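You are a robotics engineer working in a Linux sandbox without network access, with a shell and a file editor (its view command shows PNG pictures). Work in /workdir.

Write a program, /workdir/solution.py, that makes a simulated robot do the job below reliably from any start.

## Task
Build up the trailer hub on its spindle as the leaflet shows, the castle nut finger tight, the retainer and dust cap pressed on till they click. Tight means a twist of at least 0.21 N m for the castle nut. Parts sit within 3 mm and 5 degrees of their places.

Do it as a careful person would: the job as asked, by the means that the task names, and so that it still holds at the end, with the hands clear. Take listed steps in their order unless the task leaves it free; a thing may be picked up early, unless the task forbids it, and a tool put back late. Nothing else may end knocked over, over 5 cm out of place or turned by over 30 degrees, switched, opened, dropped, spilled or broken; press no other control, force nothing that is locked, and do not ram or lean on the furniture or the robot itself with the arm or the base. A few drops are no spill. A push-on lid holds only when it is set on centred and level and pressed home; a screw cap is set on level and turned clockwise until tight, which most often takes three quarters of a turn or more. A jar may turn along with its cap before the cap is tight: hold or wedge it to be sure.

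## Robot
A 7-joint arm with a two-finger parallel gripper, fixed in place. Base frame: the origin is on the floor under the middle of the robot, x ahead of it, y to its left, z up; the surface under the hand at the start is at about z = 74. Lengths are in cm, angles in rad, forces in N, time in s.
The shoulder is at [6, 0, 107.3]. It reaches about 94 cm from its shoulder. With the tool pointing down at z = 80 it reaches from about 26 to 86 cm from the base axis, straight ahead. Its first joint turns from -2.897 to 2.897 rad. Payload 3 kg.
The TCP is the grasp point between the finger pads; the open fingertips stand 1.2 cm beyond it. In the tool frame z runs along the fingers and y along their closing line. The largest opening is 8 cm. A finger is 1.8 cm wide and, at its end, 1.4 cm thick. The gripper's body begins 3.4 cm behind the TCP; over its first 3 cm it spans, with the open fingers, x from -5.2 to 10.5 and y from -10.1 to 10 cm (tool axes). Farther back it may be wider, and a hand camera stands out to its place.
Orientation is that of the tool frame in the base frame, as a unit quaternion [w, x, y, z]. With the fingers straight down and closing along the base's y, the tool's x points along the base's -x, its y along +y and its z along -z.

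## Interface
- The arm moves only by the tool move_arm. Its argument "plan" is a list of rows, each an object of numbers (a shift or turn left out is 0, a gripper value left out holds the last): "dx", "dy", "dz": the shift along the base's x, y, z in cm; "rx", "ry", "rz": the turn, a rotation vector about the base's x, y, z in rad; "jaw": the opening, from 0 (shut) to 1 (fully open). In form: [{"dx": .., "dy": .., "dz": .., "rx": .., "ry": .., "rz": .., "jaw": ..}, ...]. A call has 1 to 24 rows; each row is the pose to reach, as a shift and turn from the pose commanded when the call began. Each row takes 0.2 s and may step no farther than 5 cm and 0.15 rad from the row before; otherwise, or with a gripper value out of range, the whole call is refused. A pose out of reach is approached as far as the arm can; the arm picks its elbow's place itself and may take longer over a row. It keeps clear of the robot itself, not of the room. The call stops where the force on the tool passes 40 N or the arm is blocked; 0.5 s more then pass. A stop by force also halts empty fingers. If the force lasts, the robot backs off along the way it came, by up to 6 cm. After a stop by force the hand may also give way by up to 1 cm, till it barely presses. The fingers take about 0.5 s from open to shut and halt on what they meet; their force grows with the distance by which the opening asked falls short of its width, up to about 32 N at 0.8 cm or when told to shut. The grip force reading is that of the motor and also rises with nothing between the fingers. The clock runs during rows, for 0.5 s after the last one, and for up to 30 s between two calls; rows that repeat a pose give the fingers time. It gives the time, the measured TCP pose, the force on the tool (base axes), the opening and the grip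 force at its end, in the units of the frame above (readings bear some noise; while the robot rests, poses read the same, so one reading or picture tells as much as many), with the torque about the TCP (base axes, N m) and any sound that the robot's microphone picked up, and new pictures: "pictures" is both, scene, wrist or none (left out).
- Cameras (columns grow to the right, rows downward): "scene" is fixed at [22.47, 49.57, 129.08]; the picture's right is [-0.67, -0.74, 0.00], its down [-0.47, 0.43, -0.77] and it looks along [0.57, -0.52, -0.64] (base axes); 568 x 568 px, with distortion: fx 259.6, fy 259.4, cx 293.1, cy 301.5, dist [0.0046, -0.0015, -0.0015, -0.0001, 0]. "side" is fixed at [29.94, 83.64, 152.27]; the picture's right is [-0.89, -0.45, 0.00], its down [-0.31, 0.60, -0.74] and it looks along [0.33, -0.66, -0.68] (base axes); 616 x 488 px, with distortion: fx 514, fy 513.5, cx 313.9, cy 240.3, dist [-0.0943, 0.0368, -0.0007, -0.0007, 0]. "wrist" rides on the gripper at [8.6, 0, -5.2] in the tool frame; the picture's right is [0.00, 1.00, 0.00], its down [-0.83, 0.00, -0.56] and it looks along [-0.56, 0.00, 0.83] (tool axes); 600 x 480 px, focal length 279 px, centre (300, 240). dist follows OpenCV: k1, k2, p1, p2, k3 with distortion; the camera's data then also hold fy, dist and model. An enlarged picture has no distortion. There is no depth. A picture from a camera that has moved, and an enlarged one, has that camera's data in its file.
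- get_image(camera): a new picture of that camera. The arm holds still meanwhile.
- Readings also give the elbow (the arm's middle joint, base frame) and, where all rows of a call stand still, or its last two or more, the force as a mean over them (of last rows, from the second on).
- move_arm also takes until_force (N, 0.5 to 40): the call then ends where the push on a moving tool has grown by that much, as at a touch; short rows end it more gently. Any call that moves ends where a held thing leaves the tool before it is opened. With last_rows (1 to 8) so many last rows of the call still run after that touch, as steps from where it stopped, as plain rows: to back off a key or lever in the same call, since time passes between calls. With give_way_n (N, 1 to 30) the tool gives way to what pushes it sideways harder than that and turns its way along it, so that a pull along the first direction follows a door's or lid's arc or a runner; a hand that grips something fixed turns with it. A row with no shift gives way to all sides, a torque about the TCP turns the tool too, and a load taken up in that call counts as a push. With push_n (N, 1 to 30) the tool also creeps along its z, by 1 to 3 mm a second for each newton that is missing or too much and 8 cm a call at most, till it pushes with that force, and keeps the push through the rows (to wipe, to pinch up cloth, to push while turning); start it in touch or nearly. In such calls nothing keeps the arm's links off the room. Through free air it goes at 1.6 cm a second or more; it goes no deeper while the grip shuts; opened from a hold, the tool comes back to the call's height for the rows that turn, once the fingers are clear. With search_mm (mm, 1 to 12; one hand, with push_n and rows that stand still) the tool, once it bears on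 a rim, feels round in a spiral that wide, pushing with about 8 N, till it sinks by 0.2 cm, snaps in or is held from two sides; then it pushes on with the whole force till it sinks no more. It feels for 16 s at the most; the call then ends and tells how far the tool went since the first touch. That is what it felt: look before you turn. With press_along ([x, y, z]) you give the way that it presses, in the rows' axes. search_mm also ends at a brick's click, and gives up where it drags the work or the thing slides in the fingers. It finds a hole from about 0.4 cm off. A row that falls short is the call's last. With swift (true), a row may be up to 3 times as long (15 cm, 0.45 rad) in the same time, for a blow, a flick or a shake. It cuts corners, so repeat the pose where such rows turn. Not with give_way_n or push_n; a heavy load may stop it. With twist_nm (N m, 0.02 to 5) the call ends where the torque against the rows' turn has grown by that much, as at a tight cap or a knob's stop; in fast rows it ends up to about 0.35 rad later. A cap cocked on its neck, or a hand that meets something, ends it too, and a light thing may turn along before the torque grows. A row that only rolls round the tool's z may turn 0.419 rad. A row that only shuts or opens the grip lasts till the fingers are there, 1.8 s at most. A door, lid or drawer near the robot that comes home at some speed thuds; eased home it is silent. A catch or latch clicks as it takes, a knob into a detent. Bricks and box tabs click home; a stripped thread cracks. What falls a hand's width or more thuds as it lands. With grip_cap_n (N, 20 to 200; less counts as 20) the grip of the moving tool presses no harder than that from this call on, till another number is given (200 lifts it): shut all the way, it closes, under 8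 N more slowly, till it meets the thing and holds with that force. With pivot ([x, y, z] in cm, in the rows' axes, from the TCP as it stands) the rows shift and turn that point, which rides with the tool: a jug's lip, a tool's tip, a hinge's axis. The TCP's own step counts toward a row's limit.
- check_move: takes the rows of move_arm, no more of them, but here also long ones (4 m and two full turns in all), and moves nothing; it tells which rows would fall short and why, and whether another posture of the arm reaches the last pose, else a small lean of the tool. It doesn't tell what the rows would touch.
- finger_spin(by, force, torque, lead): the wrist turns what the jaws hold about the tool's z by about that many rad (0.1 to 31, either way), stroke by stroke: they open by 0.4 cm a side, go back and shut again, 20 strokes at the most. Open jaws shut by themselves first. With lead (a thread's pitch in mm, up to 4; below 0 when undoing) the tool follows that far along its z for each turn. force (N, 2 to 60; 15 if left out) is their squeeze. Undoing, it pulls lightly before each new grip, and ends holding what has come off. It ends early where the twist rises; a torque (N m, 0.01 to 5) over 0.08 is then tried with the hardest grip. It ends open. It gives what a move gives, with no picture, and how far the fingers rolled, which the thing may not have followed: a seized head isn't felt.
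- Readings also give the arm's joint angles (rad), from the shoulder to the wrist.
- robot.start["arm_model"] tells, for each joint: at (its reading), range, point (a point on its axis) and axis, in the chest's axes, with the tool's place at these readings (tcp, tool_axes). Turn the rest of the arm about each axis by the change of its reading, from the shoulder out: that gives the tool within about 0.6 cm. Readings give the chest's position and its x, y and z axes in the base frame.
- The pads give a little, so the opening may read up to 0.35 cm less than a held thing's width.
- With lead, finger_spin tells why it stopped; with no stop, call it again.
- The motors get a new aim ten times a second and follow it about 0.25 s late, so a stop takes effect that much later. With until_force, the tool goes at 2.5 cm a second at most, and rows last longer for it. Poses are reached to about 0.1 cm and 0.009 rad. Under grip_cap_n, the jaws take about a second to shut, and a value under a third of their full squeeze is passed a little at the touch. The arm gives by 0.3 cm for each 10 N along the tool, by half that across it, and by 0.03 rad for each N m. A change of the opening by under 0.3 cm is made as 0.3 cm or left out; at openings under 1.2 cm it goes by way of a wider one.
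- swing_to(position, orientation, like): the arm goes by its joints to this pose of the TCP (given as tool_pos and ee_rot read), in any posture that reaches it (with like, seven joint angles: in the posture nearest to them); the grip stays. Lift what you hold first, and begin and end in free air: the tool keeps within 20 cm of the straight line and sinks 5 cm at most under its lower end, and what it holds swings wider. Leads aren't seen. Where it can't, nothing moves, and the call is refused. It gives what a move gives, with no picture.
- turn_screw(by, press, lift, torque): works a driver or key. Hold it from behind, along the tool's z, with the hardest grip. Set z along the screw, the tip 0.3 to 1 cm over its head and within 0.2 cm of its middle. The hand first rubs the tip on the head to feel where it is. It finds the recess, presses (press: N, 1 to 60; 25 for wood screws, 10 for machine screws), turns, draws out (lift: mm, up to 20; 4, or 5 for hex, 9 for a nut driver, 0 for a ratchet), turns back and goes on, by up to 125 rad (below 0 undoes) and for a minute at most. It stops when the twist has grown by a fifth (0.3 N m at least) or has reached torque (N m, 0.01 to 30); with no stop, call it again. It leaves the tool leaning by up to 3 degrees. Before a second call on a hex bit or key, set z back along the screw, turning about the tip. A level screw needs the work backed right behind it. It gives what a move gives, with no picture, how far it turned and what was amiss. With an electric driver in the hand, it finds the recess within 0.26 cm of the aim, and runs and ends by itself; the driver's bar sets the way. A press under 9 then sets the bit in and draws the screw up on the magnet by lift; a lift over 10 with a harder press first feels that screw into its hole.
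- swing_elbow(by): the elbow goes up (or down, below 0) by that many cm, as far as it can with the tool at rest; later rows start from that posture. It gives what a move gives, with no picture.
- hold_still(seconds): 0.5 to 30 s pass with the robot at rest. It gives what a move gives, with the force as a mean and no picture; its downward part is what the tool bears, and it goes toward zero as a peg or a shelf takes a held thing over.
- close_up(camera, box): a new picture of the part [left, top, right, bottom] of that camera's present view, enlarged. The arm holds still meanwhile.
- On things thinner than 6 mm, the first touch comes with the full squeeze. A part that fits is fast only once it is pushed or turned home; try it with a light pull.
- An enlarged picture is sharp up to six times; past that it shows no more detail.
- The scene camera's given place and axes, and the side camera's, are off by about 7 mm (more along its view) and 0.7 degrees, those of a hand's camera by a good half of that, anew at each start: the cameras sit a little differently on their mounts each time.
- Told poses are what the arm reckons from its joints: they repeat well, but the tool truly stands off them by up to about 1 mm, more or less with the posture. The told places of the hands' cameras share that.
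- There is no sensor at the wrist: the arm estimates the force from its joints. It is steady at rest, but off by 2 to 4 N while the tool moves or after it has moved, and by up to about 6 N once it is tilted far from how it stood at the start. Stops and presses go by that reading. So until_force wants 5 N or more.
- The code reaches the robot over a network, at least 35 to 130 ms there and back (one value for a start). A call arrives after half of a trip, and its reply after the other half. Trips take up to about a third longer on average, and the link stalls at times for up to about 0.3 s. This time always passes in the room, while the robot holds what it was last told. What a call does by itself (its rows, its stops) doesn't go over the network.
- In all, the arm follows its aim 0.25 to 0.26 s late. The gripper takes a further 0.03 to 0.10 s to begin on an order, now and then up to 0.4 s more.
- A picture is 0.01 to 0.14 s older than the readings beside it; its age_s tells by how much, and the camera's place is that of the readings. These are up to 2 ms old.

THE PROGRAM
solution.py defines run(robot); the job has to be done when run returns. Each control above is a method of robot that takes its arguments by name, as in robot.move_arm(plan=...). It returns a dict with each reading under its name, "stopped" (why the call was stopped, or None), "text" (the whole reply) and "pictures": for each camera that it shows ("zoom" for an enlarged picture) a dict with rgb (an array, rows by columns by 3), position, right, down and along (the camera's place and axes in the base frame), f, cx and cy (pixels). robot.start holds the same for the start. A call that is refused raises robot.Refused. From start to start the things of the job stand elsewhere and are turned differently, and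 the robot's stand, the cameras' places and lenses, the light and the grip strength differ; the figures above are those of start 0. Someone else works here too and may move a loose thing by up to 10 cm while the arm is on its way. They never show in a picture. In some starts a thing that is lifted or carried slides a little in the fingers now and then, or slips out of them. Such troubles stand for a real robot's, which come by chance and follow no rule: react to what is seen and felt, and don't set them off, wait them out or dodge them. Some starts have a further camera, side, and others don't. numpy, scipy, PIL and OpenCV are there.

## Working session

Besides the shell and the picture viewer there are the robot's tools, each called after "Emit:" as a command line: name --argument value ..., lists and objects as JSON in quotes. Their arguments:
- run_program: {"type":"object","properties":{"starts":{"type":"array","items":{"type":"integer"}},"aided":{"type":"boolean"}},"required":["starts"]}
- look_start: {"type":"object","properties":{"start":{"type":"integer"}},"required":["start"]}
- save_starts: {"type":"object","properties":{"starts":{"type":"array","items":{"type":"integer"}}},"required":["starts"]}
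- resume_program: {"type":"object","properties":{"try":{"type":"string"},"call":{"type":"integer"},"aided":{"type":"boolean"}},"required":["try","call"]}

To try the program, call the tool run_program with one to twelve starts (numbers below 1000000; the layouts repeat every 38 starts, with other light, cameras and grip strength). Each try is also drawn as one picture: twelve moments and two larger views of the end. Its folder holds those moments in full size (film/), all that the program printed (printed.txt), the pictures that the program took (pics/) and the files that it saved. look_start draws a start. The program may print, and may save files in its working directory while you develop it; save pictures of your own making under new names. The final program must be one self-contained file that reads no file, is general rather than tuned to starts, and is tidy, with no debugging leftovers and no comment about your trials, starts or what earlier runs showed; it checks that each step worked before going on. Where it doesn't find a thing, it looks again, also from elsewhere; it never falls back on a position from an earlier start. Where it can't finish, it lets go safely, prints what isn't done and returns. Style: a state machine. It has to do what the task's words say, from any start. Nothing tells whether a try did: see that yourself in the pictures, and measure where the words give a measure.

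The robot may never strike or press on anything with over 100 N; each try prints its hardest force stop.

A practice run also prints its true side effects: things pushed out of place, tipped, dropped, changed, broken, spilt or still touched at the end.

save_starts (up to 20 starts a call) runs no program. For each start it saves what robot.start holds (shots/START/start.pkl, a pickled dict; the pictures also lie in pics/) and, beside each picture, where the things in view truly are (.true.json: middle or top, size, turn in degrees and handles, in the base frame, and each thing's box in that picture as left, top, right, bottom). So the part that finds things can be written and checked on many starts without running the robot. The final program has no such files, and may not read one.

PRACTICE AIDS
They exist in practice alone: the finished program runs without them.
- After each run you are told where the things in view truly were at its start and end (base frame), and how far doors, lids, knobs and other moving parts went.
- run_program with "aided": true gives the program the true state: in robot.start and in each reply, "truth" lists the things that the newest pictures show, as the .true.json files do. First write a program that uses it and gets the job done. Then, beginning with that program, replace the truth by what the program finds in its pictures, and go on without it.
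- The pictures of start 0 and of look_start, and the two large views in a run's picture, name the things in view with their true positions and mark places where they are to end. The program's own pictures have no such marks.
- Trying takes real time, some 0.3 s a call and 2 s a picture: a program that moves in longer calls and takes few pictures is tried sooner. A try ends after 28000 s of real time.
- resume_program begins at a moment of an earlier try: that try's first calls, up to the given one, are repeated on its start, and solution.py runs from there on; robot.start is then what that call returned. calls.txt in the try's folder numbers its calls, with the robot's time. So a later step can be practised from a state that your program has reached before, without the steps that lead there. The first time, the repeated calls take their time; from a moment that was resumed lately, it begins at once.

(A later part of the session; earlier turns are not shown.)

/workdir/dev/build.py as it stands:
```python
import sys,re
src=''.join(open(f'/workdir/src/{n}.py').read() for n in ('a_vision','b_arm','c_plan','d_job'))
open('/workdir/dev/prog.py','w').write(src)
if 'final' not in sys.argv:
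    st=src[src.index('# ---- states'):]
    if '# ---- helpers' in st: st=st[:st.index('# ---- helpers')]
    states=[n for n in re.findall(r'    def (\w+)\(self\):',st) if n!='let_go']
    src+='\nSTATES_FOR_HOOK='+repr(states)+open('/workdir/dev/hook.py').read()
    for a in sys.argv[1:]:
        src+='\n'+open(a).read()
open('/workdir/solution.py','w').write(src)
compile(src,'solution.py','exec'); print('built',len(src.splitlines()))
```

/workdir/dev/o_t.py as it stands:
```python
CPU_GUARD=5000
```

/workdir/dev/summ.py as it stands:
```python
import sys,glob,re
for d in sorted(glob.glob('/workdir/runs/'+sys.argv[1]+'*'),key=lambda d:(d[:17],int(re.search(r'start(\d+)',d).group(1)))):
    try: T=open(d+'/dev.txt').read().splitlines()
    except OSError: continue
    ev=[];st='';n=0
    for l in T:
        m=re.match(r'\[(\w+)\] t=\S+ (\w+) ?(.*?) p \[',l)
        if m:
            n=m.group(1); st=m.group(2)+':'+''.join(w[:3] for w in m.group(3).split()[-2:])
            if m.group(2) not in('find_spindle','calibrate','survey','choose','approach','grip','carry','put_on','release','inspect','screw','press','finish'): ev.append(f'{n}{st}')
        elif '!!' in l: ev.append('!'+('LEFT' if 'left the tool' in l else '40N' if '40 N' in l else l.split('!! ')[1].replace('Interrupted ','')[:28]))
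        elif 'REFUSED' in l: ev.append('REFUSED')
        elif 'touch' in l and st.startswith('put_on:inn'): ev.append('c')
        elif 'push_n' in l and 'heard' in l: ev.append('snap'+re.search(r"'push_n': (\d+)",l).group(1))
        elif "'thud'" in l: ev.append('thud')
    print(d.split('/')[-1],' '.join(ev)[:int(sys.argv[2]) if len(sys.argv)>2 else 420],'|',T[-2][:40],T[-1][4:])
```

```bash
cd /workdir; head -24 runs/123_start106/dev.txt | cut -c1-260; python dev/build.py dev/o_t.py
```

```text
[1] t=None inspect castle nut p [67.94 34.98 87.61] op 5.24
    fit[1] NUT [67.98 34.96 85.97] tilt 0.2 m 0.95 
[4] t=456.7 tighten castle nut p [67.89 34.94 94.11] op 5.24
[10] t=466.8 screw castle nut p [67.94 34.97 87.77] op 2.8 held [-0.03  0.    1.8 ] [ 0. -0. -1.]
      11 finger_spin {'by': 31, 'force': 15, 'torque': 0.35, 'lead': 1.5} p [67.98, 35.01, 87.79] F [-1.3, 2.2, -1.7] op 4.42 {'the twist at the wrist rose to the torque asked for', 'fingers rolle
[13] t=479.5 inspect castle nut p [67.98 35.02 87.78] op 5.24
    fit[2] NUT [67.95 34.97 85.95] tilt 0.2 m 0.96 
[16] t=481.6 survey castle nut p [67.95 34.96 94.12] op 5.24
    leaflet [22.8  6.8  0. ] 0.05 0.0
[18] t=484.5 choose castle nut p [ 43.99  34.82 109.96] op 5.24
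[18] t=484.5 approach nut retainer p [ 43.99  34.82 109.96] op 5.24
    fit[4] RETAINER [63.28 10.28 74.02] tilt 0.0 m 0.90 
    grasp roll -0.00 tilt -0.00 shift [0.   0.   0.83] cost 0.0 direct True twist 0.0 q [ 0.2   0.49 -0.02  2.09  0.02  0.56 -0.02]
[22] t=490.2 grip nut retainer p [63.46 10.42 82.48] op 5.24
    fit[5] RETAINER [63.28 10.3  73.95] tilt 0.0 m 0.91 
[28] t=501.1 carry nut retainer p [63.28 10.24 77.29] op 3.12 held [ 0.02 -0.    1.35] [ 0.  0. -1.]
      29 move_arm {} p [63.28, 10.33, 88.68] F [-0.5, 0.2, -1.5] op 0.0 {'row 4: the held thing left the tool'}
   !! Interrupted stopped in row 4: the held thing left the tool; the commanded pose is now the measured one
[29] t=502.5 recover nut retainer p [63.28 10.33 88.68] op 0.0 held [ 0.02 -0.    1.35] [ 0.  0. -1.]
[31] t=504.6 survey nut retainer p [63.24 10.3  93.11] op 5.57
    fit[7] RETAINER [63.48 10.52 74.1 ] tilt 0.0 m 0.87 
[34] t=507.2 choose nut retainer p [ 43.91  34.89 110.01] op 5.57
[34] t=507.2 approach nut retainer p [ 43.91  34.89 110.01] op 5.57
    fit[8] RETAINER [63.37 10.37 74.02] tilt 0.0 m 0.91 
built 1787
```

Emit:
run_program --starts '[383,400,401,402,403,404,405,406,407,408,409,410]'

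```text
start 383: the program ran to its end; ended at 752 s after 351 calls; force stops 0; side effects: none; picture: runs/124_start383/film.png
truly, at the start (base frame, cm): grease seal middle [26.3, 52.5, 74.4], turned 145.0 degrees; taper bearing middle [45.5, 38.4, 74.7], turned -41.0 degrees; wheel hub middle [42.9, 67.7, 78.0], turned 139.0 degrees; taper bearing middle [61.6, 29.0, 74.8], turned 113.0 degrees; spindle washer middle [78.9, 23.4, 75.7], turned 103.0 degrees; castle nut middle [80.2, 47.1, 74.9], turned -51.0 degrees; nut retainer middle [53.2, 33.1, 74.5], turned -17.0 degrees; dust cap middle [70.0, 35.1, 75.6], turned -154.0 degrees
truly, at the end (base frame, cm): grease seal middle [58.7, 44.5, 78.2], turned 111.0 degrees; taper bearing middle [58.7, 44.5, 79.5], turned -45.0 degrees; wheel hub middle [58.6, 44.5, 82.4], turned 130.0 degrees; taper bearing middle [58.7, 44.5, 85.0], turned 78.0 degrees; spindle washer middle [58.7, 44.6, 85.9], turned 126.0 degrees; castle nut middle [58.7, 44.5, 86.9], turned -63.0 degrees; nut retainer middle [58.7, 44.5, 88.0], turned -42.0 degrees; dust cap middle [58.6, 44.5, 87.4], turned 141.0 degrees; leaflet middle [82.2, 67.3, 87.3], turned -44.0 degrees
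The hub is built up.
END t 752.5 calls 351 pictures 93 cpu 154

start 400: the program ran to its end; ended at 602 s after 277 calls; force stops 0; side effects: none; picture: runs/124_start400/film.png
truly, at the start (base frame, cm): grease seal middle [70.9, 11.2, 74.4], turned 114.0 degrees; taper bearing middle [67.5, 51.5, 74.7], turned 140.0 degrees; wheel hub middle [74.8, 35.0, 78.0], turned 43.0 degrees; taper bearing middle [58.6, 6.7, 74.8], turned 105.0 degrees; spindle washer middle [66.0, -6.8, 75.7], turned 107.0 degrees; castle nut middle [53.1, -7.8, 74.9], turned 135.0 degrees; nut retainer middle [73.9, 1.4, 74.5], turned -93.0 degrees; dust cap middle [92.0, 4.8, 75.6], turned 86.0 degrees; washer rest middle [66.0, -6.8, 74.8], turned 17.0 degrees
truly, at the end (base frame, cm): grease seal middle [68.0, 25.0, 78.2], turned 77.0 degrees; taper bearing middle [68.0, 25.0, 79.5], turned 113.0 degrees; wheel hub middle [68.0, 25.0, 82.4], turned -157.0 degrees; taper bearing middle [68.0, 25.0, 85.0], turned 111.0 degrees; spindle washer middle [68.0, 25.0, 85.9], turned 109.0 degrees; castle nut middle [68.0, 25.0, 86.9], turned 36.0 degrees; nut retainer middle [68.0, 25.0, 88.0], turned -75.0 degrees; dust cap middle [68.0, 25.0, 87.4], turned 76.0 degrees; leaflet middle [98.5, 33.9, 87.3], turned -98.0 degrees
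The hub is built up.
END t 601.8 calls 277 pictures 77 cpu 73

start 401: the program ran to its end; ended at 498 s after 242 calls; force stops 0; side effects: none; picture: runs/124_start401/film.png
truly, at the start (base frame, cm): grease seal middle [42.3, 31.0, 74.4], turned 123.0 degrees; taper bearing middle [54.3, 30.7, 74.7], turned 31.0 degrees; wheel hub middle [72.6, 42.3, 78.0], turned -177.0 degrees; taper bearing middle [65.7, 2.0, 74.8], turned 72.0 degrees; spindle washer middle [61.2, -6.1, 75.7], turned 89.0 degrees; castle nut middle [54.0, 22.5, 74.9], turned -8.0 degrees; nut retainer middle [51.9, 10.7, 74.5], turned -117.0 degrees; dust cap middle [75.2, 30.2, 75.6], turned 51.0 degrees; washer rest middle [61.2, -6.1, 74.8], turned -1.0 degrees
truly, at the end (base frame, cm): grease seal middle [63.0, 20.0, 78.2], turned 90.0 degrees; taper bearing middle [63.0, 20.0, 79.5], turned -45.0 degrees; wheel hub middle [63.1, 20.0, 82.4], turned -161.0 degrees; taper bearing middle [63.0, 20.0, 85.0], turned 15.0 degrees; spindle washer middle [63.0, 20.0, 85.9], turned 112.0 degrees; castle nut middle [63.0, 20.0, 86.9], turned 38.0 degrees; nut retainer middle [63.0, 20.0, 88.0], turned -124.0 degrees; dust cap middle [63.1, 20.0, 87.4], turned 77.0 degrees; leaflet middle [93.9, 23.8, 87.3], turned -97.0 degrees; washer rest middle [61.2, -6.1, 74.8], turned -1.0 degrees
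The hub is built up.
END t 498.0 calls 242 pictures 64 cpu 47

start 402: the program ran to its end; ended at 498 s after 250 calls; force stops 0; side effects: none; picture: runs/124_start402/film.png
truly, at the start (base frame, cm): grease seal middle [59.9, 8.1, 74.4], turned 150.0 degrees; taper bearing middle [52.6, 28.3, 74.7], turned -110.0 degrees; wheel hub middle [65.3, 42.1, 78.0], turned -152.0 degrees; taper bearing middle [64.2, 0.7, 74.8], turned 73.0 degrees; spindle washer middle [67.8, -12.4, 75.7], turned 84.0 degrees; castle nut middle [47.4, -0.9, 74.9], turned -147.0 degrees; nut retainer middle [52.6, 10.5, 74.5], turned 149.0 degrees; dust cap middle [75.7, 28.5, 75.6], turned -155.0 degrees; washer rest middle [67.8, -12.4, 74.8], turned -6.0 degrees
truly, at the end (base frame, cm): grease seal middle [68.0, 20.0, 78.2], turned -164.0 degrees; taper bearing middle [68.0, 20.0, 79.5], turned -118.0 degrees; wheel hub middle [68.0, 20.0, 82.4], turned -159.0 degrees; taper bearing middle [68.0, 20.1, 85.0], turned 92.0 degrees; spindle washer middle [68.0, 20.0, 85.9], turned 111.0 degrees; castle nut middle [68.0, 20.0, 86.9], turned -85.0 degrees; nut retainer middle [68.0, 20.0, 88.0], turned 154.0 degrees; dust cap middle [68.0, 20.0, 87.5], turned -145.0 degrees; leaflet middle [94.5, 14.5, 87.3], turned -87.0 degrees
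The hub is built up.
END t 498.1 calls 250 pictures 67 cpu 48

start 403: the program ran to its end; ended at 585 s after 284 calls; force stops 0; side effects: none; picture: runs/124_start403/film.png
truly, at the start (base frame, cm): grease seal middle [49.9, 25.4, 74.4], turned 87.0 degrees; taper bearing middle [58.5, 48.8, 74.7], turned 111.0 degrees; wheel hub middle [72.8, 38.4, 78.0], turned -168.0 degrees; taper bearing middle [67.7, -1.2, 74.8], turned 60.0 degrees; spindle washer middle [49.1, 0.0, 75.7], turned 52.0 degrees; castle nut middle [49.9, 16.4, 74.9], turned 165.0 degrees; nut retainer middle [78.7, 14.8, 74.5], turned 67.0 degrees; dust cap middle [72.0, 22.3, 75.6], turned -113.0 degrees; washer rest middle [49.1, 0.0, 74.8], turned -38.0 degrees
truly, at the end (base frame, cm): grease seal middle [63.0, 20.0, 78.2], turned 89.0 degrees; taper bearing middle [63.0, 20.0, 79.5], turned 90.0 degrees; wheel hub middle [63.0, 20.0, 82.4], turned -160.0 degrees; taper bearing middle [63.0, 20.0, 85.0], turned 86.0 degrees; spindle washer middle [63.0, 20.1, 85.9], turned 107.0 degrees; castle nut middle [63.0, 20.0, 86.9], turned 157.0 degrees; nut retainer middle [63.0, 20.0, 88.0], turned 94.0 degrees; dust cap middle [63.0, 20.0, 87.4], turned -67.0 degrees; leaflet middle [93.1, 12.1, 87.3], turned -89.0 degrees; washer rest middle [49.1, 0.0, 74.8], turned -38.0 degrees
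The hub is built up.
END t 585.1 calls 284 pictures 74 cpu 53

start 404: the program ran to its end; ended at 620 s after 312 calls; force stops 0; side effects: none; picture: runs/124_start404/film.png
truly, at the start (base frame, cm): grease seal middle [30.9, 48.3, 74.4], turned 81.0 degrees; taper bearing middle [72.7, 45.6, 74.7], turned -60.0 degrees; wheel hub middle [57.9, 55.4, 78.0], turned 155.0 degrees; taper bearing middle [76.1, 21.4, 74.8], turned 108.0 degrees; spindle washer middle [66.9, 13.7, 75.7], turned 114.0 degrees; castle nut middle [58.6, 23.8, 74.9], turned -93.0 degrees; nut retainer middle [85.5, 13.1, 74.5], turned 2.0 degrees; dust cap middle [51.5, 41.1, 75.6], turned 110.0 degrees; washer rest middle [66.9, 13.7, 74.8], turned 24.0 degrees
truly, at the end (base frame, cm): grease seal middle [65.8, 37.5, 78.2], turned 110.0 degrees; taper bearing middle [65.8, 37.5, 79.5], turned 92.0 degrees; wheel hub middle [65.8, 37.5, 82.4], turned 120.0 degrees; taper bearing middle [65.8, 37.5, 85.0], turned 122.0 degrees; spindle washer middle [65.8, 37.5, 85.9], turned 121.0 degrees; castle nut middle [65.8, 37.5, 86.9], turned -97.0 degrees; nut retainer middle [65.8, 37.5, 88.0], turned 17.0 degrees; dust cap middle [65.8, 37.5, 87.5], turned 130.0 degrees; leaflet middle [93.6, 54.9, 87.3], turned -48.0 degrees; washer rest middle [66.9, 13.7, 74.8], turned 24.0 degrees
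The hub is built up.
END t 619.9 calls 312 pictures 81 cpu 51

start 405: the program ran to its end; ended at 569 s after 280 calls; force stops 0; side effects: none; picture: runs/124_start405/film.png
truly, at the start (base frame, cm): grease seal middle [37.2, 49.9, 74.4], turned 16.0 degrees; taper bearing middle [32.7, 66.1, 74.7], turned 28.0 degrees; wheel hub middle [38.6, 80.7, 78.0], turned 155.0 degrees; taper bearing middle [59.7, 38.8, 74.8], turned 98.0 degrees; spindle washer middle [70.3, 30.6, 75.7], turned 140.0 degrees; castle nut middle [43.1, 44.4, 74.9], turned -171.0 degrees; nut retainer middle [62.1, 55.0, 74.5], turned -69.0 degrees; dust cap middle [50.7, 68.1, 75.6], turned 68.0 degrees
truly, at the end (base frame, cm): grease seal middle [51.6, 51.6, 78.2], turned 60.0 degrees; taper bearing middle [51.6, 51.6, 79.5], turned 0.0 degrees; wheel hub middle [51.6, 51.6, 82.4], turned 139.0 degrees; taper bearing middle [51.6, 51.6, 85.0], turned 49.0 degrees; spindle washer middle [51.7, 51.6, 85.9], turned 141.0 degrees; castle nut middle [51.6, 51.6, 86.9], turned -176.0 degrees; nut retainer middle [51.6, 51.6, 88.0], turned 145.0 degrees; dust cap middle [51.6, 51.6, 87.4], turned -135.0 degrees; leaflet middle [75.3, 71.5, 87.3], turned -43.0 degrees
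The hub is built up.
END t 569.2 calls 280 pictures 72 cpu 58

start 406: the program ran to its end; ended at 481 s after 220 calls; force stops 0; side effects: none; picture: runs/124_start406/film.png
truly, at the start (base frame, cm): grease seal middle [72.0, 41.4, 74.4], turned -75.0 degrees; taper bearing middle [77.6, 25.7, 74.7], turned -119.0 degrees; wheel hub middle [51.4, 37.4, 78.0], turned -56.0 degrees; taper bearing middle [66.3, 11.6, 74.8], turned 92.0 degrees; spindle washer middle [43.6, 2.1, 75.7], turned 77.0 degrees; castle nut middle [49.3, 17.5, 74.9], turned 166.0 degrees; nut retainer middle [57.6, 1.5, 74.5], turned -10.0 degrees; dust cap middle [78.8, 17.5, 75.6], turned -12.0 degrees
truly, at the end (base frame, cm): grease seal middle [63.0, 25.0, 78.2], turned -80.0 degrees; taper bearing middle [63.0, 25.0, 79.5], turned -67.0 degrees; wheel hub middle [63.0, 25.0, 82.4], turned -67.0 degrees; taper bearing middle [63.0, 25.0, 85.0], turned 20.0 degrees; spindle washer middle [63.1, 25.0, 85.9], turned 115.0 degrees; castle nut middle [63.0, 25.0, 86.9], turned 158.0 degrees; nut retainer middle [63.0, 25.0, 88.0], turned 9.0 degrees; dust cap middle [63.0, 25.0, 87.4], turned 12.0 degrees; leaflet middle [94.6, 25.2, 87.3], turned -90.0 degrees
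The hub is built up.
END t 481.3 calls 220 pictures 59 cpu 48

start 407: the program ran to its end; ended at 511 s after 244 calls; force stops 0; side effects: none; picture: runs/124_start407/film.png
truly, at the start (base frame, cm): grease seal middle [77.0, 22.0, 74.4], turned 8.0 degrees; taper bearing middle [46.1, 7.5, 74.7], turned -151.0 degrees; wheel hub middle [57.2, 28.2, 78.0], turned -84.0 degrees; taper bearing middle [52.2, -1.9, 74.8], turned 80.0 degrees; spindle washer middle [54.8, -12.3, 75.7], turned 118.0 degrees; castle nut middle [75.2, 7.2, 74.9], turned -13.0 degrees; nut retainer middle [79.6, -12.0, 74.5], turned -42.0 degrees; dust cap middle [65.9, -3.1, 75.6], turned -142.0 degrees; washer rest middle [54.8, -12.3, 74.8], turned 28.0 degrees
truly, at the end (base frame, cm): grease seal middle [63.0, 10.0, 78.2], turned 1.0 degrees; taper bearing middle [63.0, 10.0, 79.5], turned -157.0 degrees; wheel hub middle [63.0, 10.0, 82.4], turned -81.0 degrees; taper bearing middle [63.0, 10.0, 85.0], turned 23.0 degrees; spindle washer middle [63.0, 10.0, 85.9], turned 101.0 degrees; castle nut middle [63.0, 10.0, 86.9], turned -147.0 degrees; nut retainer middle [63.0, 10.0, 88.0], turned -24.0 degrees; dust cap middle [63.0, 10.0, 87.4], turned 141.0 degrees; leaflet middle [94.5, 17.3, 87.3], turned -89.0 degrees; washer rest middle [54.8, -12.3, 74.8], turned 28.0 degrees
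The hub is built up.
END t 510.8 calls 244 pictures 64 cpu 47

start 408: the program ran to its end; ended at 480 s after 223 calls; force stops 0; side effects: none; picture: runs/124_start408/film.png
truly, at the start (base frame, cm): grease seal middle [62.4, 51.8, 74.4], turned 28.0 degrees; taper bearing middle [52.9, 24.2, 74.7], turned 60.0 degrees; wheel hub middle [67.2, 38.1, 78.0], turned 49.0 degrees; taper bearing middle [51.5, 14.3, 74.8], turned 103.0 degrees; spindle washer middle [51.8, 0.1, 75.7], turned 126.0 degrees; castle nut middle [69.1, 10.2, 74.9], turned 159.0 degrees; nut retainer middle [75.1, 13.1, 74.5], turned -163.0 degrees; dust cap middle [77.6, -5.1, 75.6], turned 35.0 degrees; washer rest middle [51.8, 0.1, 74.8], turned 36.0 degrees
truly, at the end (base frame, cm): grease seal middle [68.0, 25.0, 78.2], turned 93.0 degrees; taper bearing middle [68.0, 25.0, 79.5], turned 45.0 degrees; wheel hub middle [68.0, 25.0, 82.4], turned 23.0 degrees; taper bearing middle [68.0, 25.0, 85.0], turned 111.0 degrees; spindle washer middle [68.0, 25.0, 85.9], turned 113.0 degrees; castle nut middle [68.0, 25.0, 86.9], turned 100.0 degrees; nut retainer middle [68.0, 25.0, 88.0], turned 102.0 degrees; dust cap middle [68.0, 25.0, 87.4], turned 61.0 degrees; leaflet middle [98.2, 19.7, 87.3], turned -86.0 degrees
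The hub is built up.
END t 480.3 calls 223 pictures 59 cpu 42

start 409: the program ran to its end; ended at 630 s after 308 calls; force stops 0; side effects: none; picture: runs/124_start409/film.png
truly, at the start (base frame, cm): grease seal middle [59.3, 51.3, 74.4], turned -107.0 degrees; taper bearing middle [90.7, 24.1, 74.7], turned 152.0 degrees; wheel hub middle [58.6, 29.4, 78.0], turned 11.0 degrees; taper bearing middle [65.8, 14.9, 74.8], turned 128.0 degrees; spindle washer middle [57.0, 1.2, 75.7], turned 59.0 degrees; castle nut middle [77.2, 13.5, 74.9], turned -178.0 degrees; nut retainer middle [85.0, 31.1, 74.5], turned -113.0 degrees; dust cap middle [73.0, 40.9, 75.6], turned 15.0 degrees; washer rest middle [57.0, 1.2, 74.8], turned -31.0 degrees
truly, at the end (base frame, cm): grease seal middle [73.0, 25.0, 78.2], turned -142.0 degrees; taper bearing middle [73.0, 25.0, 79.5], turned -6.0 degrees; wheel hub middle [73.0, 25.0, 82.4], turned 21.0 degrees; taper bearing middle [73.0, 25.0, 85.0], turned 66.0 degrees; spindle washer middle [73.1, 25.0, 85.9], turned 111.0 degrees; castle nut middle [73.0, 25.0, 86.9], turned 152.0 degrees; nut retainer middle [73.0, 25.0, 88.0], turned -84.0 degrees; dust cap middle [73.0, 25.0, 87.5], turned 95.0 degrees; leaflet middle [105.7, 31.6, 87.3], turned -89.0 degrees
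The hub is built up.
END t 629.6 calls 308 pictures 76 cpu 54

start 410: the program ran to its end; ended at 514 s after 244 calls; force stops 0; side effects: none; picture: runs/124_start410/film.png
truly, at the start (base frame, cm): grease seal middle [51.5, 28.8, 74.4], turned 27.0 degrees; taper bearing middle [65.3, 48.5, 74.7], turned -43.0 degrees; wheel hub middle [46.1, 57.2, 78.0], turned -114.0 degrees; taper bearing middle [74.7, 17.4, 74.8], turned 72.0 degrees; spindle washer middle [74.7, 8.9, 75.7], turned 83.0 degrees; castle nut middle [60.1, 38.7, 74.9], turned -126.0 degrees; nut retainer middle [63.4, 10.4, 74.5], turned 173.0 degrees; dust cap middle [82.9, 31.5, 75.6], turned -156.0 degrees
truly, at the end (base frame, cm): grease seal middle [68.0, 35.0, 78.2], turned 2.0 degrees; taper bearing middle [68.0, 35.0, 79.5], turned -67.0 degrees; wheel hub middle [68.0, 35.0, 82.4], turned -150.0 degrees; taper bearing middle [68.0, 35.0, 85.0], turned 27.0 degrees; spindle washer middle [68.0, 35.0, 85.9], turned 121.0 degrees; castle nut middle [68.0, 35.0, 86.9], turned -73.0 degrees; nut retainer middle [68.0, 35.0, 88.0], turned -166.0 degrees; dust cap middle [68.0, 35.0, 87.4], turned 46.0 degrees; leaflet middle [100.6, 42.7, 87.3], turned -87.0 degrees; washer rest middle [74.7, 8.9, 74.8], turned -7.0 degrees
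The hub is built up.
END t 513.5 calls 244 pictures 63 cpu 48
```

```bash
cd /workdir; python dev/summ.py 124 300; grep -h "finger_spin" runs/124*/dev.txt | grep -c "torque asked"; grep -h "torque asked" runs/124*/dev.txt | sed 's/.* p \[\([^]]*\)\].*/\1/' | tr '\n' ';'; echo; rm -rf src_v10; cp -r src src_v10; python dev/build.py final; cp solution.py final_v3.py; awk 'length>120' solution.py; grep -n "open(\|pickle\|truth\|_LOG\|hook" solution.py; python -m pyflakes solution.py 2>&1 | head
```

```text
124_start383 16find_leaflet:gresea thud !LEFT 64recover:innbea 89set_down:innbea !the part isn't there 106recover:innbea !LEFT 122recover:innbea !LEFT 138recover:innbea 244set_down:duscap 266set_down:casnut snap20 snap10 | The hub is built up. t 752.5 calls 351 pictures 93 cpu 154
124_start400 16find_leaflet:gresea 72set_down:innbea c snap20 241set_down:duscap snap20 | The hub is built up. t 601.8 calls 277 pictures 77 cpu 73
124_start401 16find_leaflet:gresea c 89set_down:casnut snap30 snap20 | The hub is built up. t 498.0 calls 242 pictures 64 cpu 47
124_start402 16find_leaflet:gresea !the part isn't there 37recover:gresea 98set_down:duscap snap20 snap30 | The hub is built up. t 498.1 calls 250 pictures 67 cpu 48
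124_start403 16find_leaflet:gresea thud !LEFT 67recover:innbea 106set_down:nutret 128set_down:duscap snap30 snap20 | The hub is built up. t 585.1 calls 284 pictures 74 cpu 53
124_start404 16find_leaflet:gresea !the part isn't there 37recover:gresea !the fingers missed the part 51recover:gresea 91set_down:innbea thud !LEFT 116recover:innbea c c 251set_down:nutret snap30 snap20 | The hub is built up. t 619.9 calls 312 pictures 81 cpu 51
124_start405 16find_leaflet:gresea !the part isn't there 84recover:casnut 99set_down:nutret 121set_down:whehub snap30 snap10 | The hub is built up. t 569.2 calls 280 pictures 72 cpu 58
124_start406 17find_leaflet:gresea snap20 snap20 | The hub is built up. t 481.3 calls 220 pictures 59 cpu 48
124_start407 16find_leaflet:gresea c 89set_down:casnut snap30 snap20 | The hub is built up. t 510.8 calls 244 pictures 64 cpu 47
124_start408 16find_leaflet:gresea snap30 snap20 | The hub is built up. t 480.3 calls 223 pictures 59 cpu 42
124_start409 16find_leaflet:gresea 65set_down:innbea c 113set_down:outbea 135set_down:casnut 156set_down:nutret snap20 snap20 | The hub is built up. t 629.6 calls 308 pictures 76 cpu 54
124_start410 16find_leaflet:gresea 87set_down:casnut snap30 snap20 | The hub is built up. t 513.5 calls 244 pictures 63 cpu 48
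12
58.79, 44.48, 87.81;67.97, 24.99, 88.19;63.03, 19.91, 88.1;68.05, 20.01, 87.73;62.96, 20.06, 88.06;65.76, 37.38, 87.92;51.63, 51.55, 87.75;62.99, 24.94, 87.95;62.99, 10.01, 87.98;68.06, 25.05, 87.79;73.0, 25.02, 87.88;67.97, 34.97, 88.29;
built 1661
python3.13: No module named pyflakes
```

```bash
cd /workdir; sed -n 1,60p solution.py; grep -n "#" solution.py | sed -n 1,200p | cut -c1-170 | tail -n +8
```

```text
"""Builds up the trailer hub on its spindle in the leaflet's order.

The hand camera is calibrated on the spindle. Each part is then found on the bench, gripped,
measured in the fingers, fitted, and measured once more in its place. Lengths are in cm.
"""
from contextlib import suppress
from dataclasses import dataclass, field
from itertools import islice, product

import cv2
import numpy as np
from scipy.ndimage import binary_opening
from scipy.optimize import least_squares
from scipy.spatial.transform import Rotation

BENCH = 74.0
SHOULDER = np.array([6.0, 0.0, 107.3])
ALONG, ACROSS, UP = np.eye(3)
DOWN = np.diag([-1.0, 1.0, -1.0])        # the tool's axes with the fingers straight down
FAINT_MATCH, GOOD_MATCH, SURE_MATCH = 0.35, 0.6, 0.75    # shares of a shape's edges that a picture confirms


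def turn(vector):
    return Rotation.from_rotvec(vector).as_matrix()


def unit(vector):
    return vector / np.maximum(np.linalg.norm(vector, axis=-1, keepdims=True), 1e-9)


def heading(angle):
    return np.array([np.cos(angle), np.sin(angle), 0.0])


def at_height(point, z):
    return np.r_[point[:2], z]


def lean_of(axis):
    """The rotation vector that tips the vertical onto this axis."""
    side = np.cross(UP, axis)
    return unit(side) * np.arctan2(np.linalg.norm(side), axis[2])


def level_distance(a, b):
    return np.linalg.norm((a - b)[..., :2], axis=-1)


def wrap(angle, period=2 * np.pi):
    return (angle + period / 2) % period - period / 2


def ramp(x, low, high):
    return np.clip((x - low) / (high - low), 0, 1)


def span(reach, step):
    count = int(np.ceil(reach / step))
    return np.arange(-count, count + 1) * step

266:# ---------------------------------------------------------------- pictures
440:# Each look is a list of bands round a thing's axis: material, height, inner and outer radius,
441:# and the shares of that material between which the band goes from unlike to like the thing.
454:FINGER_ROW = 335                         # the open fingers cover the wide picture below this row
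455:LEAFLET_REACH = 21.5                     # from its middle to either side
456:LEAFLET_SLOPE = np.radians(28)           # it leans back by so much
505:# ---------------------------------------------------------------- arm and camera
507:ROLL_MIDDLE, ROLL_REACH = 0.78, 2.65     # the yaws that the wrist allows, counted from the arm's bearing
508:TIP = 1.2                                # the fingertips stand this far beyond the TCP
664:        if self.twisted:                 # left so, the elbow would swing farther out as the arm folds
737:# ---------------------------------------------------------------- the parts and the room for the hand
744:    width: float                         # between the fingers
745:    grip: float                          # height of the TCP over its foot
746:    seat: float                          # height of its foot over the bench once it is fitted
747:    touch: float                         # and where it first bears when it is lowered
748:    fitting: str = "slip"                # "slip", "screw" or "press"
749:    squash: float = 0.0                  # a soft part is squeezed by just this much
750:    slant: float = 0.0                   # pads that lie flat along a thin wall may cling to it, so they cross it aslant
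781:REST_HEIGHT = 1.6                        # of the wooden rail that the washer lies on
782:ARM_LENGTH = 71.94                       # from the shoulder to the wrist, stretched
784:GRASP_SHORTS = (0, 0.4, 0.8, 1.2)        # a tilted hand may stay this far short of the part's middle
787:TWISTING_COST = 4.0                      # of swinging the arm into another posture for a grasp
788:TIPPING_COST = 12.0                      # of pushing a lying part upright instead of gripping it
789:NO_WAY = 999.0                           # the cost of a pose that the hand can't take
840:    forearm_slant = 0.21 + np.arccos(np.minimum((stretch + 476 / stretch) / 78.56, 1))    # off the line to the shoulder
849:    columns: list                        # the things on the bench, as upright cylinders
851:    failed: list                         # poses of the tool that came to nothing
870:            if radius < 1.3:             # no point lies far inside the thin spindle, and yet it stops the hand
895:    shift: np.ndarray                    # of the TCP from the part's middle
897:    direct: bool = False                 # the part can go straight on to the spindle in this grasp
898:    twist: float = 0.0                   # of the wrist, to keep the forearm off the spindle
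899:    stroke: tuple = ()                   # or it isn't gripped at all, but tipped up along these further shifts
927:    able &= ~too_askew | (0.1 < np.sin(pose.tilt) < 0.6)    # a part that just leans gives way to the fingers
929:        able &= shorts == 0              # only the lowest corner of a tilted finger meets such a low rim
1018:# ---------------------------------------------------------------- the job
1022:CLEAR_HEIGHT = SPINDLE_TOP + 6.0         # with the TCP this high the hand passes over everything
1024:HOME, OVERHEAD = (-24, 0), (-2, 0)       # viewpoints lie so far ahead of and to the left of the spindle
1047:        self.wanted = self.part = PARTS[0]     # the part that is due, and the one that is dealt with now
1048:        self.places = {}                 # where the loose parts lie
1049:        self.unconfirmed = []            # places where a part seemed to lie, but didn't show from close by
1050:        self.lost = set()                # parts that have had to be hunted for
1052:        self.failed = []                 # poses of the tool that came to nothing
1054:        self.held = None                 # the part's pose in the tool frame
1055:        self.secured = False             # the part has been screwed tight or pressed home
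1066:        except Exception as reason:      # whatever ends the job, the hand lets go safely
1069:    # ---- what is known about the bench
1143:    # ---- looking
1220:                    for twin in set(unseen) - set(self.places):    # the bearings differ only by which end is up
1290:                pose = self.fit_hanging(part, np.arange(2, 17) * np.pi / 16, 1.8, 0.2)    # it may lie cocked on the hub
1297:    # ---- states
1345:            if hints:                    # once more, from where the likeliest place shows well
1404:            if looks >= 2:               # where the views keep disagreeing, the clearer one counts
1444:        if self.wanted in self.places:   # the way to the part that is due has to stay free
1455:            # It would fall back from its edge. Dragged over its rim, it swings on in the fingers.
1533:            if not pose and part is DUST_CAP:    # it may have taken the retainer with it
1544:                self.todo.remove(part)   # a ring that has sunk out of the fingers' reach is seated by the next part
1588:    # ---- helpers of the states
```

Emit:
run_program --starts '[411,412,413,414,415,416,417,418,419,420,421,422]'

```text
start 411: the program ran to its end; ended at 531 s after 264 calls; force stops 0; side effects: none; picture: runs/125_start411/film.png
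truly, at the start (base frame, cm): grease seal middle [52.2, 22.0, 74.4], turned 21.0 degrees; taper bearing middle [78.8, 32.6, 74.7], turned 88.0 degrees; wheel hub middle [65.8, 47.0, 78.0], turned -166.0 degrees; taper bearing middle [56.4, 6.8, 74.8], turned 69.0 degrees; spindle washer middle [75.5, 9.8, 75.7], turned 108.0 degrees; castle nut middle [59.6, -11.9, 74.9], turned -141.0 degrees; nut retainer middle [80.9, 19.2, 74.5], turned 4.0 degrees; dust cap middle [75.7, -3.7, 75.6], turned 135.0 degrees
truly, at the end (base frame, cm): grease seal middle [68.0, 25.0, 78.2], turned 6.0 degrees; taper bearing middle [68.0, 25.0, 79.5], turned 113.0 degrees; wheel hub middle [68.0, 25.0, 82.4], turned -158.0 degrees; taper bearing middle [68.0, 25.0, 85.0], turned 83.0 degrees; spindle washer middle [68.0, 25.0, 85.9], turned 114.0 degrees; castle nut middle [68.0, 25.0, 86.9], turned -139.0 degrees; nut retainer middle [68.0, 25.0, 88.0], turned 8.0 degrees; dust cap middle [68.0, 25.0, 87.4], turned 160.0 degrees; washer rest middle [75.5, 9.8, 74.8], turned 18.0 degrees; leaflet middle [98.2, 16.2, 87.3], turned -95.0 degrees
The hub is built up.

start 412: the program ran to its end; ended at 606 s after 299 calls; force stops 0; side effects: none; picture: runs/125_start412/film.png
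truly, at the start (base frame, cm): grease seal middle [69.3, 15.1, 74.4], turned 150.0 degrees; taper bearing middle [59.7, 63.0, 74.7], turned -155.0 degrees; wheel hub middle [70.0, 48.8, 78.0], turned -31.0 degrees; taper bearing middle [56.4, 13.5, 74.8], turned 64.0 degrees; spindle washer middle [53.3, 4.3, 75.7], turned 124.0 degrees; castle nut middle [77.1, -4.2, 74.9], turned 104.0 degrees; nut retainer middle [53.5, 25.0, 74.5], turned 85.0 degrees; dust cap middle [84.0, 5.7, 75.6], turned -12.0 degrees
truly, at the end (base frame, cm): grease seal middle [63.0, 30.0, 78.2], turned 160.0 degrees; taper bearing middle [63.0, 30.0, 79.5], turned 158.0 degrees; wheel hub middle [63.0, 30.1, 82.4], turned -62.0 degrees; taper bearing middle [63.0, 30.0, 85.0], turned 67.0 degrees; spindle washer middle [63.0, 30.0, 85.9], turned 119.0 degrees; castle nut middle [63.0, 30.0, 86.9], turned 103.0 degrees; nut retainer middle [63.0, 30.0, 88.0], turned 85.0 degrees; dust cap middle [63.0, 30.1, 87.4], turned -33.0 degrees; leaflet middle [91.6, 35.7, 87.3], turned -89.0 degrees; washer rest middle [53.3, 4.3, 74.8], turned 34.0 degrees
The hub is built up.

start 413: the program ran to its end; ended at 598 s after 280 calls; force stops 0; side effects: none; picture: runs/125_start413/film.png
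truly, at the start (base frame, cm): grease seal middle [47.0, 16.1, 74.4], turned -59.0 degrees; taper bearing middle [52.4, 37.4, 74.7], turned 151.0 degrees; wheel hub middle [73.1, 46.1, 78.0], turned -154.0 degrees; taper bearing middle [52.7, 2.3, 74.8], turned 62.0 degrees; spindle washer middle [43.6, -1.5, 75.7], turned 103.0 degrees; castle nut middle [70.5, 3.0, 74.9], turned 65.0 degrees; nut retainer middle [56.9, -6.2, 74.5], turned -142.0 degrees; dust cap middle [74.4, 16.0, 75.6], turned -126.0 degrees; washer rest middle [43.6, -1.5, 74.8], turned 13.0 degrees
truly, at the end (base frame, cm): grease seal middle [63.0, 20.0, 78.2], turned -88.0 degrees; taper bearing middle [63.0, 20.0, 79.5], turned 135.0 degrees; wheel hub middle [63.0, 20.0, 82.4], turned -161.0 degrees; taper bearing middle [63.0, 20.0, 85.0], turned 79.0 degrees; spindle washer middle [63.0, 20.0, 85.9], turned 110.0 degrees; castle nut middle [63.0, 20.0, 86.9], turned 98.0 degrees; nut retainer middle [63.0, 20.0, 88.0], turned -115.0 degrees; dust cap middle [63.0, 20.0, 87.4], turned -135.0 degrees; leaflet middle [95.2, 26.5, 87.3], turned -93.0 degrees
The hub is built up.

start 414: the program ran to its end; ended at 519 s after 257 calls; force stops 0; side effects: none; picture: runs/125_start414/film.png
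truly, at the start (base frame, cm): grease seal middle [48.3, 66.1, 74.4], turned -113.0 degrees; taper bearing middle [46.6, 54.3, 74.7], turned -132.0 degrees; wheel hub middle [33.3, 41.8, 78.0], turned -142.0 degrees; taper bearing middle [66.5, 30.5, 74.8], turned 108.0 degrees; spindle washer middle [68.4, 16.9, 75.7], turned 137.0 degrees; castle nut middle [73.2, 52.0, 74.9], turned 45.0 degrees; nut retainer middle [78.4, 32.3, 74.5], turned -97.0 degrees; dust cap middle [43.7, 27.8, 75.6], turned -44.0 degrees
truly, at the end (base frame, cm): grease seal middle [58.7, 44.5, 78.2], turned -136.0 degrees; taper bearing middle [58.7, 44.5, 79.5], turned -135.0 degrees; wheel hub middle [58.7, 44.5, 82.4], turned -132.0 degrees; taper bearing middle [58.7, 44.5, 85.0], turned 70.0 degrees; spindle washer middle [58.7, 44.6, 85.9], turned 135.0 degrees; castle nut middle [58.7, 44.5, 86.9], turned -50.0 degrees; nut retainer middle [58.7, 44.5, 88.0], turned -81.0 degrees; dust cap middle [58.7, 44.5, 87.4], turned -43.0 degrees; leaflet middle [77.6, 73.3, 87.3], turned -45.0 degrees
The hub is built up.

start 415: the program ran to its end; ended at 509 s after 241 calls; force stops 0; side effects: none; picture: runs/125_start415/film.png
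truly, at the start (base frame, cm): grease seal middle [74.9, 41.1, 74.4], turned 139.0 degrees; taper bearing middle [76.9, 28.4, 74.7], turned 27.0 degrees; wheel hub middle [44.8, 47.8, 78.0], turned 131.0 degrees; taper bearing middle [59.2, 6.0, 74.8], turned 58.0 degrees; spindle washer middle [48.5, -3.7, 75.7], turned 121.0 degrees; castle nut middle [75.5, -3.6, 74.9], turned -64.0 degrees; nut retainer middle [75.8, 10.7, 74.5], turned 18.0 degrees; dust cap middle [40.3, 21.2, 75.6], turned 61.0 degrees; washer rest middle [48.5, -3.7, 74.8], turned 31.0 degrees
truly, at the end (base frame, cm): grease seal middle [63.0, 20.0, 78.2], turned 117.0 degrees; taper bearing middle [63.0, 20.0, 79.5], turned 45.0 degrees; wheel hub middle [63.0, 20.0, 82.4], turned 109.0 degrees; taper bearing middle [63.0, 20.0, 85.0], turned 5.0 degrees; spindle washer middle [63.0, 20.0, 85.9], turned 110.0 degrees; castle nut middle [63.0, 20.0, 86.9], turned 156.0 degrees; nut retainer middle [63.0, 20.0, 88.0], turned 32.0 degrees; dust cap middle [63.0, 20.0, 87.4], turned 49.0 degrees; leaflet middle [93.7, 11.7, 87.3], turned -90.0 degrees; washer rest middle [48.5, -3.7, 74.8], turned 31.0 degrees
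The hub is built up.

start 416: the program ran to its end; ended at 531 s after 262 calls; force stops 0; side effects: none; picture: runs/125_start416/film.png
truly, at the start (base frame, cm): grease seal middle [83.0, 21.4, 74.4], turned 89.0 degrees; taper bearing middle [54.3, 8.1, 74.7], turned -150.0 degrees; wheel hub middle [72.5, 9.3, 78.0], turned 160.0 degrees; taper bearing middle [62.8, -23.4, 74.8], turned 103.0 degrees; spindle washer middle [50.8, -27.3, 75.7], turned 69.0 degrees; castle nut middle [58.7, -1.2, 74.9], turned 34.0 degrees; nut retainer middle [55.8, -7.9, 74.5], turned 136.0 degrees; dust cap middle [80.1, -11.1, 75.6], turned -38.0 degrees
truly, at the end (base frame, cm): grease seal middle [68.0, -5.0, 78.2], turned -132.0 degrees; taper bearing middle [68.0, -5.0, 79.5], turned -161.0 degrees; wheel hub middle [68.0, -5.0, 82.4], turned 176.0 degrees; taper bearing middle [68.0, -5.0, 85.0], turned 117.0 degrees; spindle washer middle [68.0, -5.0, 85.9], turned 86.0 degrees; castle nut middle [68.0, -5.0, 86.9], turned -76.0 degrees; nut retainer middle [68.0, -5.0, 88.0], turned 131.0 degrees; dust cap middle [68.0, -5.0, 87.5], turned -169.0 degrees; leaflet middle [100.9, -6.4, 87.3], turned -91.0 degrees
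The hub is built up.

start 417: the program ran to its end; ended at 620 s after 277 calls; force stops 0; side effects: none; picture: runs/125_start417/film.png
truly, at the start (base frame, cm): grease seal middle [63.8, 36.7, 74.4], turned 62.0 degrees; taper bearing middle [75.5, 32.0, 74.7], turned -46.0 degrees; wheel hub middle [66.0, 50.5, 78.0], turned 156.0 degrees; taper bearing middle [59.6, 11.4, 74.8], turned 123.0 degrees; spindle washer middle [69.4, 5.5, 75.7], turned 64.0 degrees; castle nut middle [74.5, 16.4, 74.9], turned -137.0 degrees; nut retainer middle [54.1, 20.6, 74.5], turned 18.0 degrees; dust cap middle [63.7, -8.4, 75.6], turned -108.0 degrees; washer rest middle [69.4, 5.5, 74.8], turned -26.0 degrees
truly, at the end (base frame, cm): grease seal middle [63.0, 25.0, 78.2], turned -1.0 degrees; taper bearing middle [63.0, 25.0, 79.5], turned -20.0 degrees; wheel hub middle [63.0, 25.0, 82.4], turned 112.0 degrees; taper bearing middle [63.0, 25.0, 85.0], turned 67.0 degrees; spindle washer middle [63.0, 24.9, 85.9], turned 125.0 degrees; castle nut middle [63.0, 25.0, 86.9], turned 141.0 degrees; nut retainer middle [63.0, 25.0, 88.0], turned 17.0 degrees; dust cap middle [63.1, 25.0, 87.5], turned -77.0 degrees; washer rest middle [69.4, 5.5, 74.8], turned -26.0 degrees; leaflet middle [93.8, 22.4, 87.3], turned -86.0 degrees
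The hub is built up.

start 418: the program ran to its end; ended at 545 s after 271 calls; force stops 0; side effects: none; picture: runs/125_start418/film.png
truly, at the start (base frame, cm): grease seal middle [65.9, 40.1, 74.4], turned -76.0 degrees; taper bearing middle [54.8, 38.3, 74.7], turned -135.0 degrees; wheel hub middle [78.3, 21.4, 78.0], turned 174.0 degrees; taper bearing middle [53.0, 20.4, 74.8], turned 64.0 degrees; spindle washer middle [68.8, 8.3, 75.7], turned 73.0 degrees; castle nut middle [72.1, 47.2, 74.9], turned 79.0 degrees; nut retainer middle [51.6, 10.5, 74.5], turned 12.0 degrees; dust cap middle [79.3, 34.3, 75.6], turned 13.0 degrees
truly, at the end (base frame, cm): grease seal middle [68.0, 25.0, 78.2], turned -103.0 degrees; taper bearing middle [68.0, 25.0, 79.5], turned -157.0 degrees; wheel hub middle [68.0, 25.0, 82.4], turned 20.0 degrees; taper bearing middle [68.0, 25.0, 85.0], turned 68.0 degrees; spindle washer middle [68.0, 25.0, 85.9], turned 111.0 degrees; castle nut middle [68.0, 25.0, 86.9], turned 45.0 degrees; nut retainer middle [68.0, 25.0, 88.0], turned 21.0 degrees; dust cap middle [68.0, 25.0, 87.4], turned -170.0 degrees; washer rest middle [68.8, 8.3, 74.8], turned -17.0 degrees; leaflet middle [100.6, 30.0, 87.3], turned -90.0 degrees
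The hub is built up.

start 419: the program ran to its end; ended at 469 s after 222 calls; force stops 0; side effects: none; picture: runs/125_start419/film.png
truly, at the start (base frame, cm): grease seal middle [69.4, 35.8, 74.4], turned 91.0 degrees; taper bearing middle [60.6, 42.9, 74.7], turned -8.0 degrees; wheel hub middle [75.8, 15.2, 78.0], turned 92.0 degrees; taper bearing middle [59.8, 5.8, 74.8], turned 68.0 degrees; spindle washer middle [61.0, -11.3, 75.7], turned 106.0 degrees; castle nut middle [44.8, -8.5, 74.9], turned 111.0 degrees; nut retainer middle [69.5, -5.3, 74.5], turned -105.0 degrees; dust cap middle [48.8, 25.2, 75.6], turned 141.0 degrees
truly, at the end (base frame, cm): grease seal middle [63.0, 20.0, 78.2], turned 80.0 degrees; taper bearing middle [63.0, 20.0, 79.5], turned -23.0 degrees; wheel hub middle [63.0, 20.0, 82.4], turned -161.0 degrees; taper bearing middle [63.0, 20.0, 85.0], turned 21.0 degrees; spindle washer middle [63.0, 20.0, 85.9], turned 114.0 degrees; castle nut middle [63.0, 20.0, 86.9], turned 157.0 degrees; nut retainer middle [63.0, 20.0, 88.0], turned -83.0 degrees; dust cap middle [63.0, 20.0, 87.4], turned 144.0 degrees; leaflet middle [94.9, 25.5, 87.3], turned -86.0 degrees
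The hub is built up.

start 420: the program ran to its end; ended at 917 s after 192 calls; force stops 0; side effects: hub body on the floor; picture: runs/125_start420/film.png
truly, at the start (base frame, cm): grease seal middle [55.1, 32.2, 74.4], turned 101.0 degrees; taper bearing middle [62.5, 47.6, 74.7], turned -86.0 degrees; wheel hub middle [76.5, 46.9, 78.0], turned -140.0 degrees; taper bearing middle [70.5, 10.1, 74.8], turned 80.0 degrees; spindle washer middle [52.8, 9.9, 75.7], turned 76.0 degrees; castle nut middle [85.8, 24.8, 74.9], turned 40.0 degrees; nut retainer middle [83.3, 14.3, 74.5], turned -83.0 degrees; dust cap middle [58.3, 40.2, 75.6], turned 18.0 degrees; washer rest middle [52.8, 9.9, 74.8], turned -14.0 degrees
truly, at the end (base frame, cm): grease seal middle [68.0, 30.0, 78.2], turned 100.0 degrees; taper bearing middle [68.0, 30.0, 79.5], turned -89.0 degrees; wheel hub middle [32.6, 54.7, 4.0], turned -158.0 degrees; taper bearing middle [70.5, 10.1, 74.8], turned 80.0 degrees; spindle washer middle [52.8, 9.9, 75.7], turned 76.0 degrees; castle nut middle [73.5, -4.7, 74.9], turned 26.0 degrees; nut retainer middle [83.3, 14.3, 74.5], turned -83.0 degrees; dust cap middle [58.3, 40.2, 75.6], turned 18.0 degrees; washer rest middle [52.8, 9.9, 74.8], turned -14.0 degrees; leaflet middle [99.6, 31.5, 87.3], turned -90.0 degrees
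Stopped: the wheel hub wasn't found. Not fitted: wheel hub, outer bearing, spindle washer, castle nut, nut retainer, dust cap.

start 421: the program ran to its end; ended at 2193 s after 500 calls; force stops 0; side effects: hub cap on the floor; picture: runs/125_start421/film.png
truly, at the start (base frame, cm): grease seal middle [26.3, 52.5, 74.4], turned 145.0 degrees; taper bearing middle [45.5, 38.4, 74.7], turned -41.0 degrees; wheel hub middle [42.9, 67.7, 78.0], turned 139.0 degrees; taper bearing middle [61.6, 29.0, 74.8], turned 113.0 degrees; spindle washer middle [78.9, 23.4, 75.7], turned 103.0 degrees; castle nut middle [80.2, 47.1, 74.9], turned -51.0 degrees; nut retainer middle [53.2, 33.1, 74.5], turned -17.0 degrees; dust cap middle [70.0, 35.1, 75.6], turned -154.0 degrees
truly, at the end (base frame, cm): grease seal middle [58.7, 44.6, 78.2], turned 120.0 degrees; taper bearing middle [58.7, 44.5, 79.5], turned -45.0 degrees; wheel hub middle [58.7, 44.5, 82.4], turned 130.0 degrees; taper bearing middle [58.7, 44.5, 85.0], turned 78.0 degrees; spindle washer middle [58.7, 44.6, 85.9], turned 131.0 degrees; castle nut middle [58.7, 44.5, 86.9], turned -121.0 degrees; nut retainer middle [58.7, 44.5, 88.0], turned -40.0 degrees; dust cap middle [19.6, -18.7, 1.6], turned -161.0 degrees
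Stopped: the dust cap is out of reach. Not fitted: dust cap.

start 422: the program ran to its end; ended at 576 s after 275 calls; force stops 0; side effects: none; picture: runs/125_start422/film.png
truly, at the start (base frame, cm): grease seal middle [66.5, 63.1, 74.4], turned 159.0 degrees; taper bearing middle [45.8, 48.9, 74.7], turned 113.0 degrees; wheel hub middle [71.3, 42.7, 78.0], turned 101.0 degrees; taper bearing middle [64.2, 8.1, 74.8], turned 107.0 degrees; spindle washer middle [50.3, 5.1, 75.7], turned 119.0 degrees; castle nut middle [74.9, 15.2, 74.9], turned 175.0 degrees; nut retainer middle [76.6, 5.9, 74.5], turned 111.0 degrees; dust cap middle [54.9, 16.0, 75.6], turned 9.0 degrees; washer rest middle [50.3, 5.1, 74.8], turned 29.0 degrees
truly, at the end (base frame, cm): grease seal middle [68.0, 25.0, 78.2], turned 11.0 degrees; taper bearing middle [68.0, 25.0, 79.5], turned 90.0 degrees; wheel hub middle [68.0, 25.0, 82.4], turned 23.0 degrees; taper bearing middle [68.0, 25.0, 85.0], turned 93.0 degrees; spindle washer middle [67.9, 25.0, 85.9], turned 113.0 degrees; castle nut middle [68.0, 25.0, 86.9], turned 40.0 degrees; nut retainer middle [68.0, 25.0, 88.0], turned 128.0 degrees; dust cap middle [68.0, 25.0, 87.4], turned 13.0 degrees; leaflet middle [94.2, 30.1, 87.3], turned -81.0 degrees; washer rest middle [50.3, 5.1, 74.8], turned 29.0 degrees
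The hub is built up.
```

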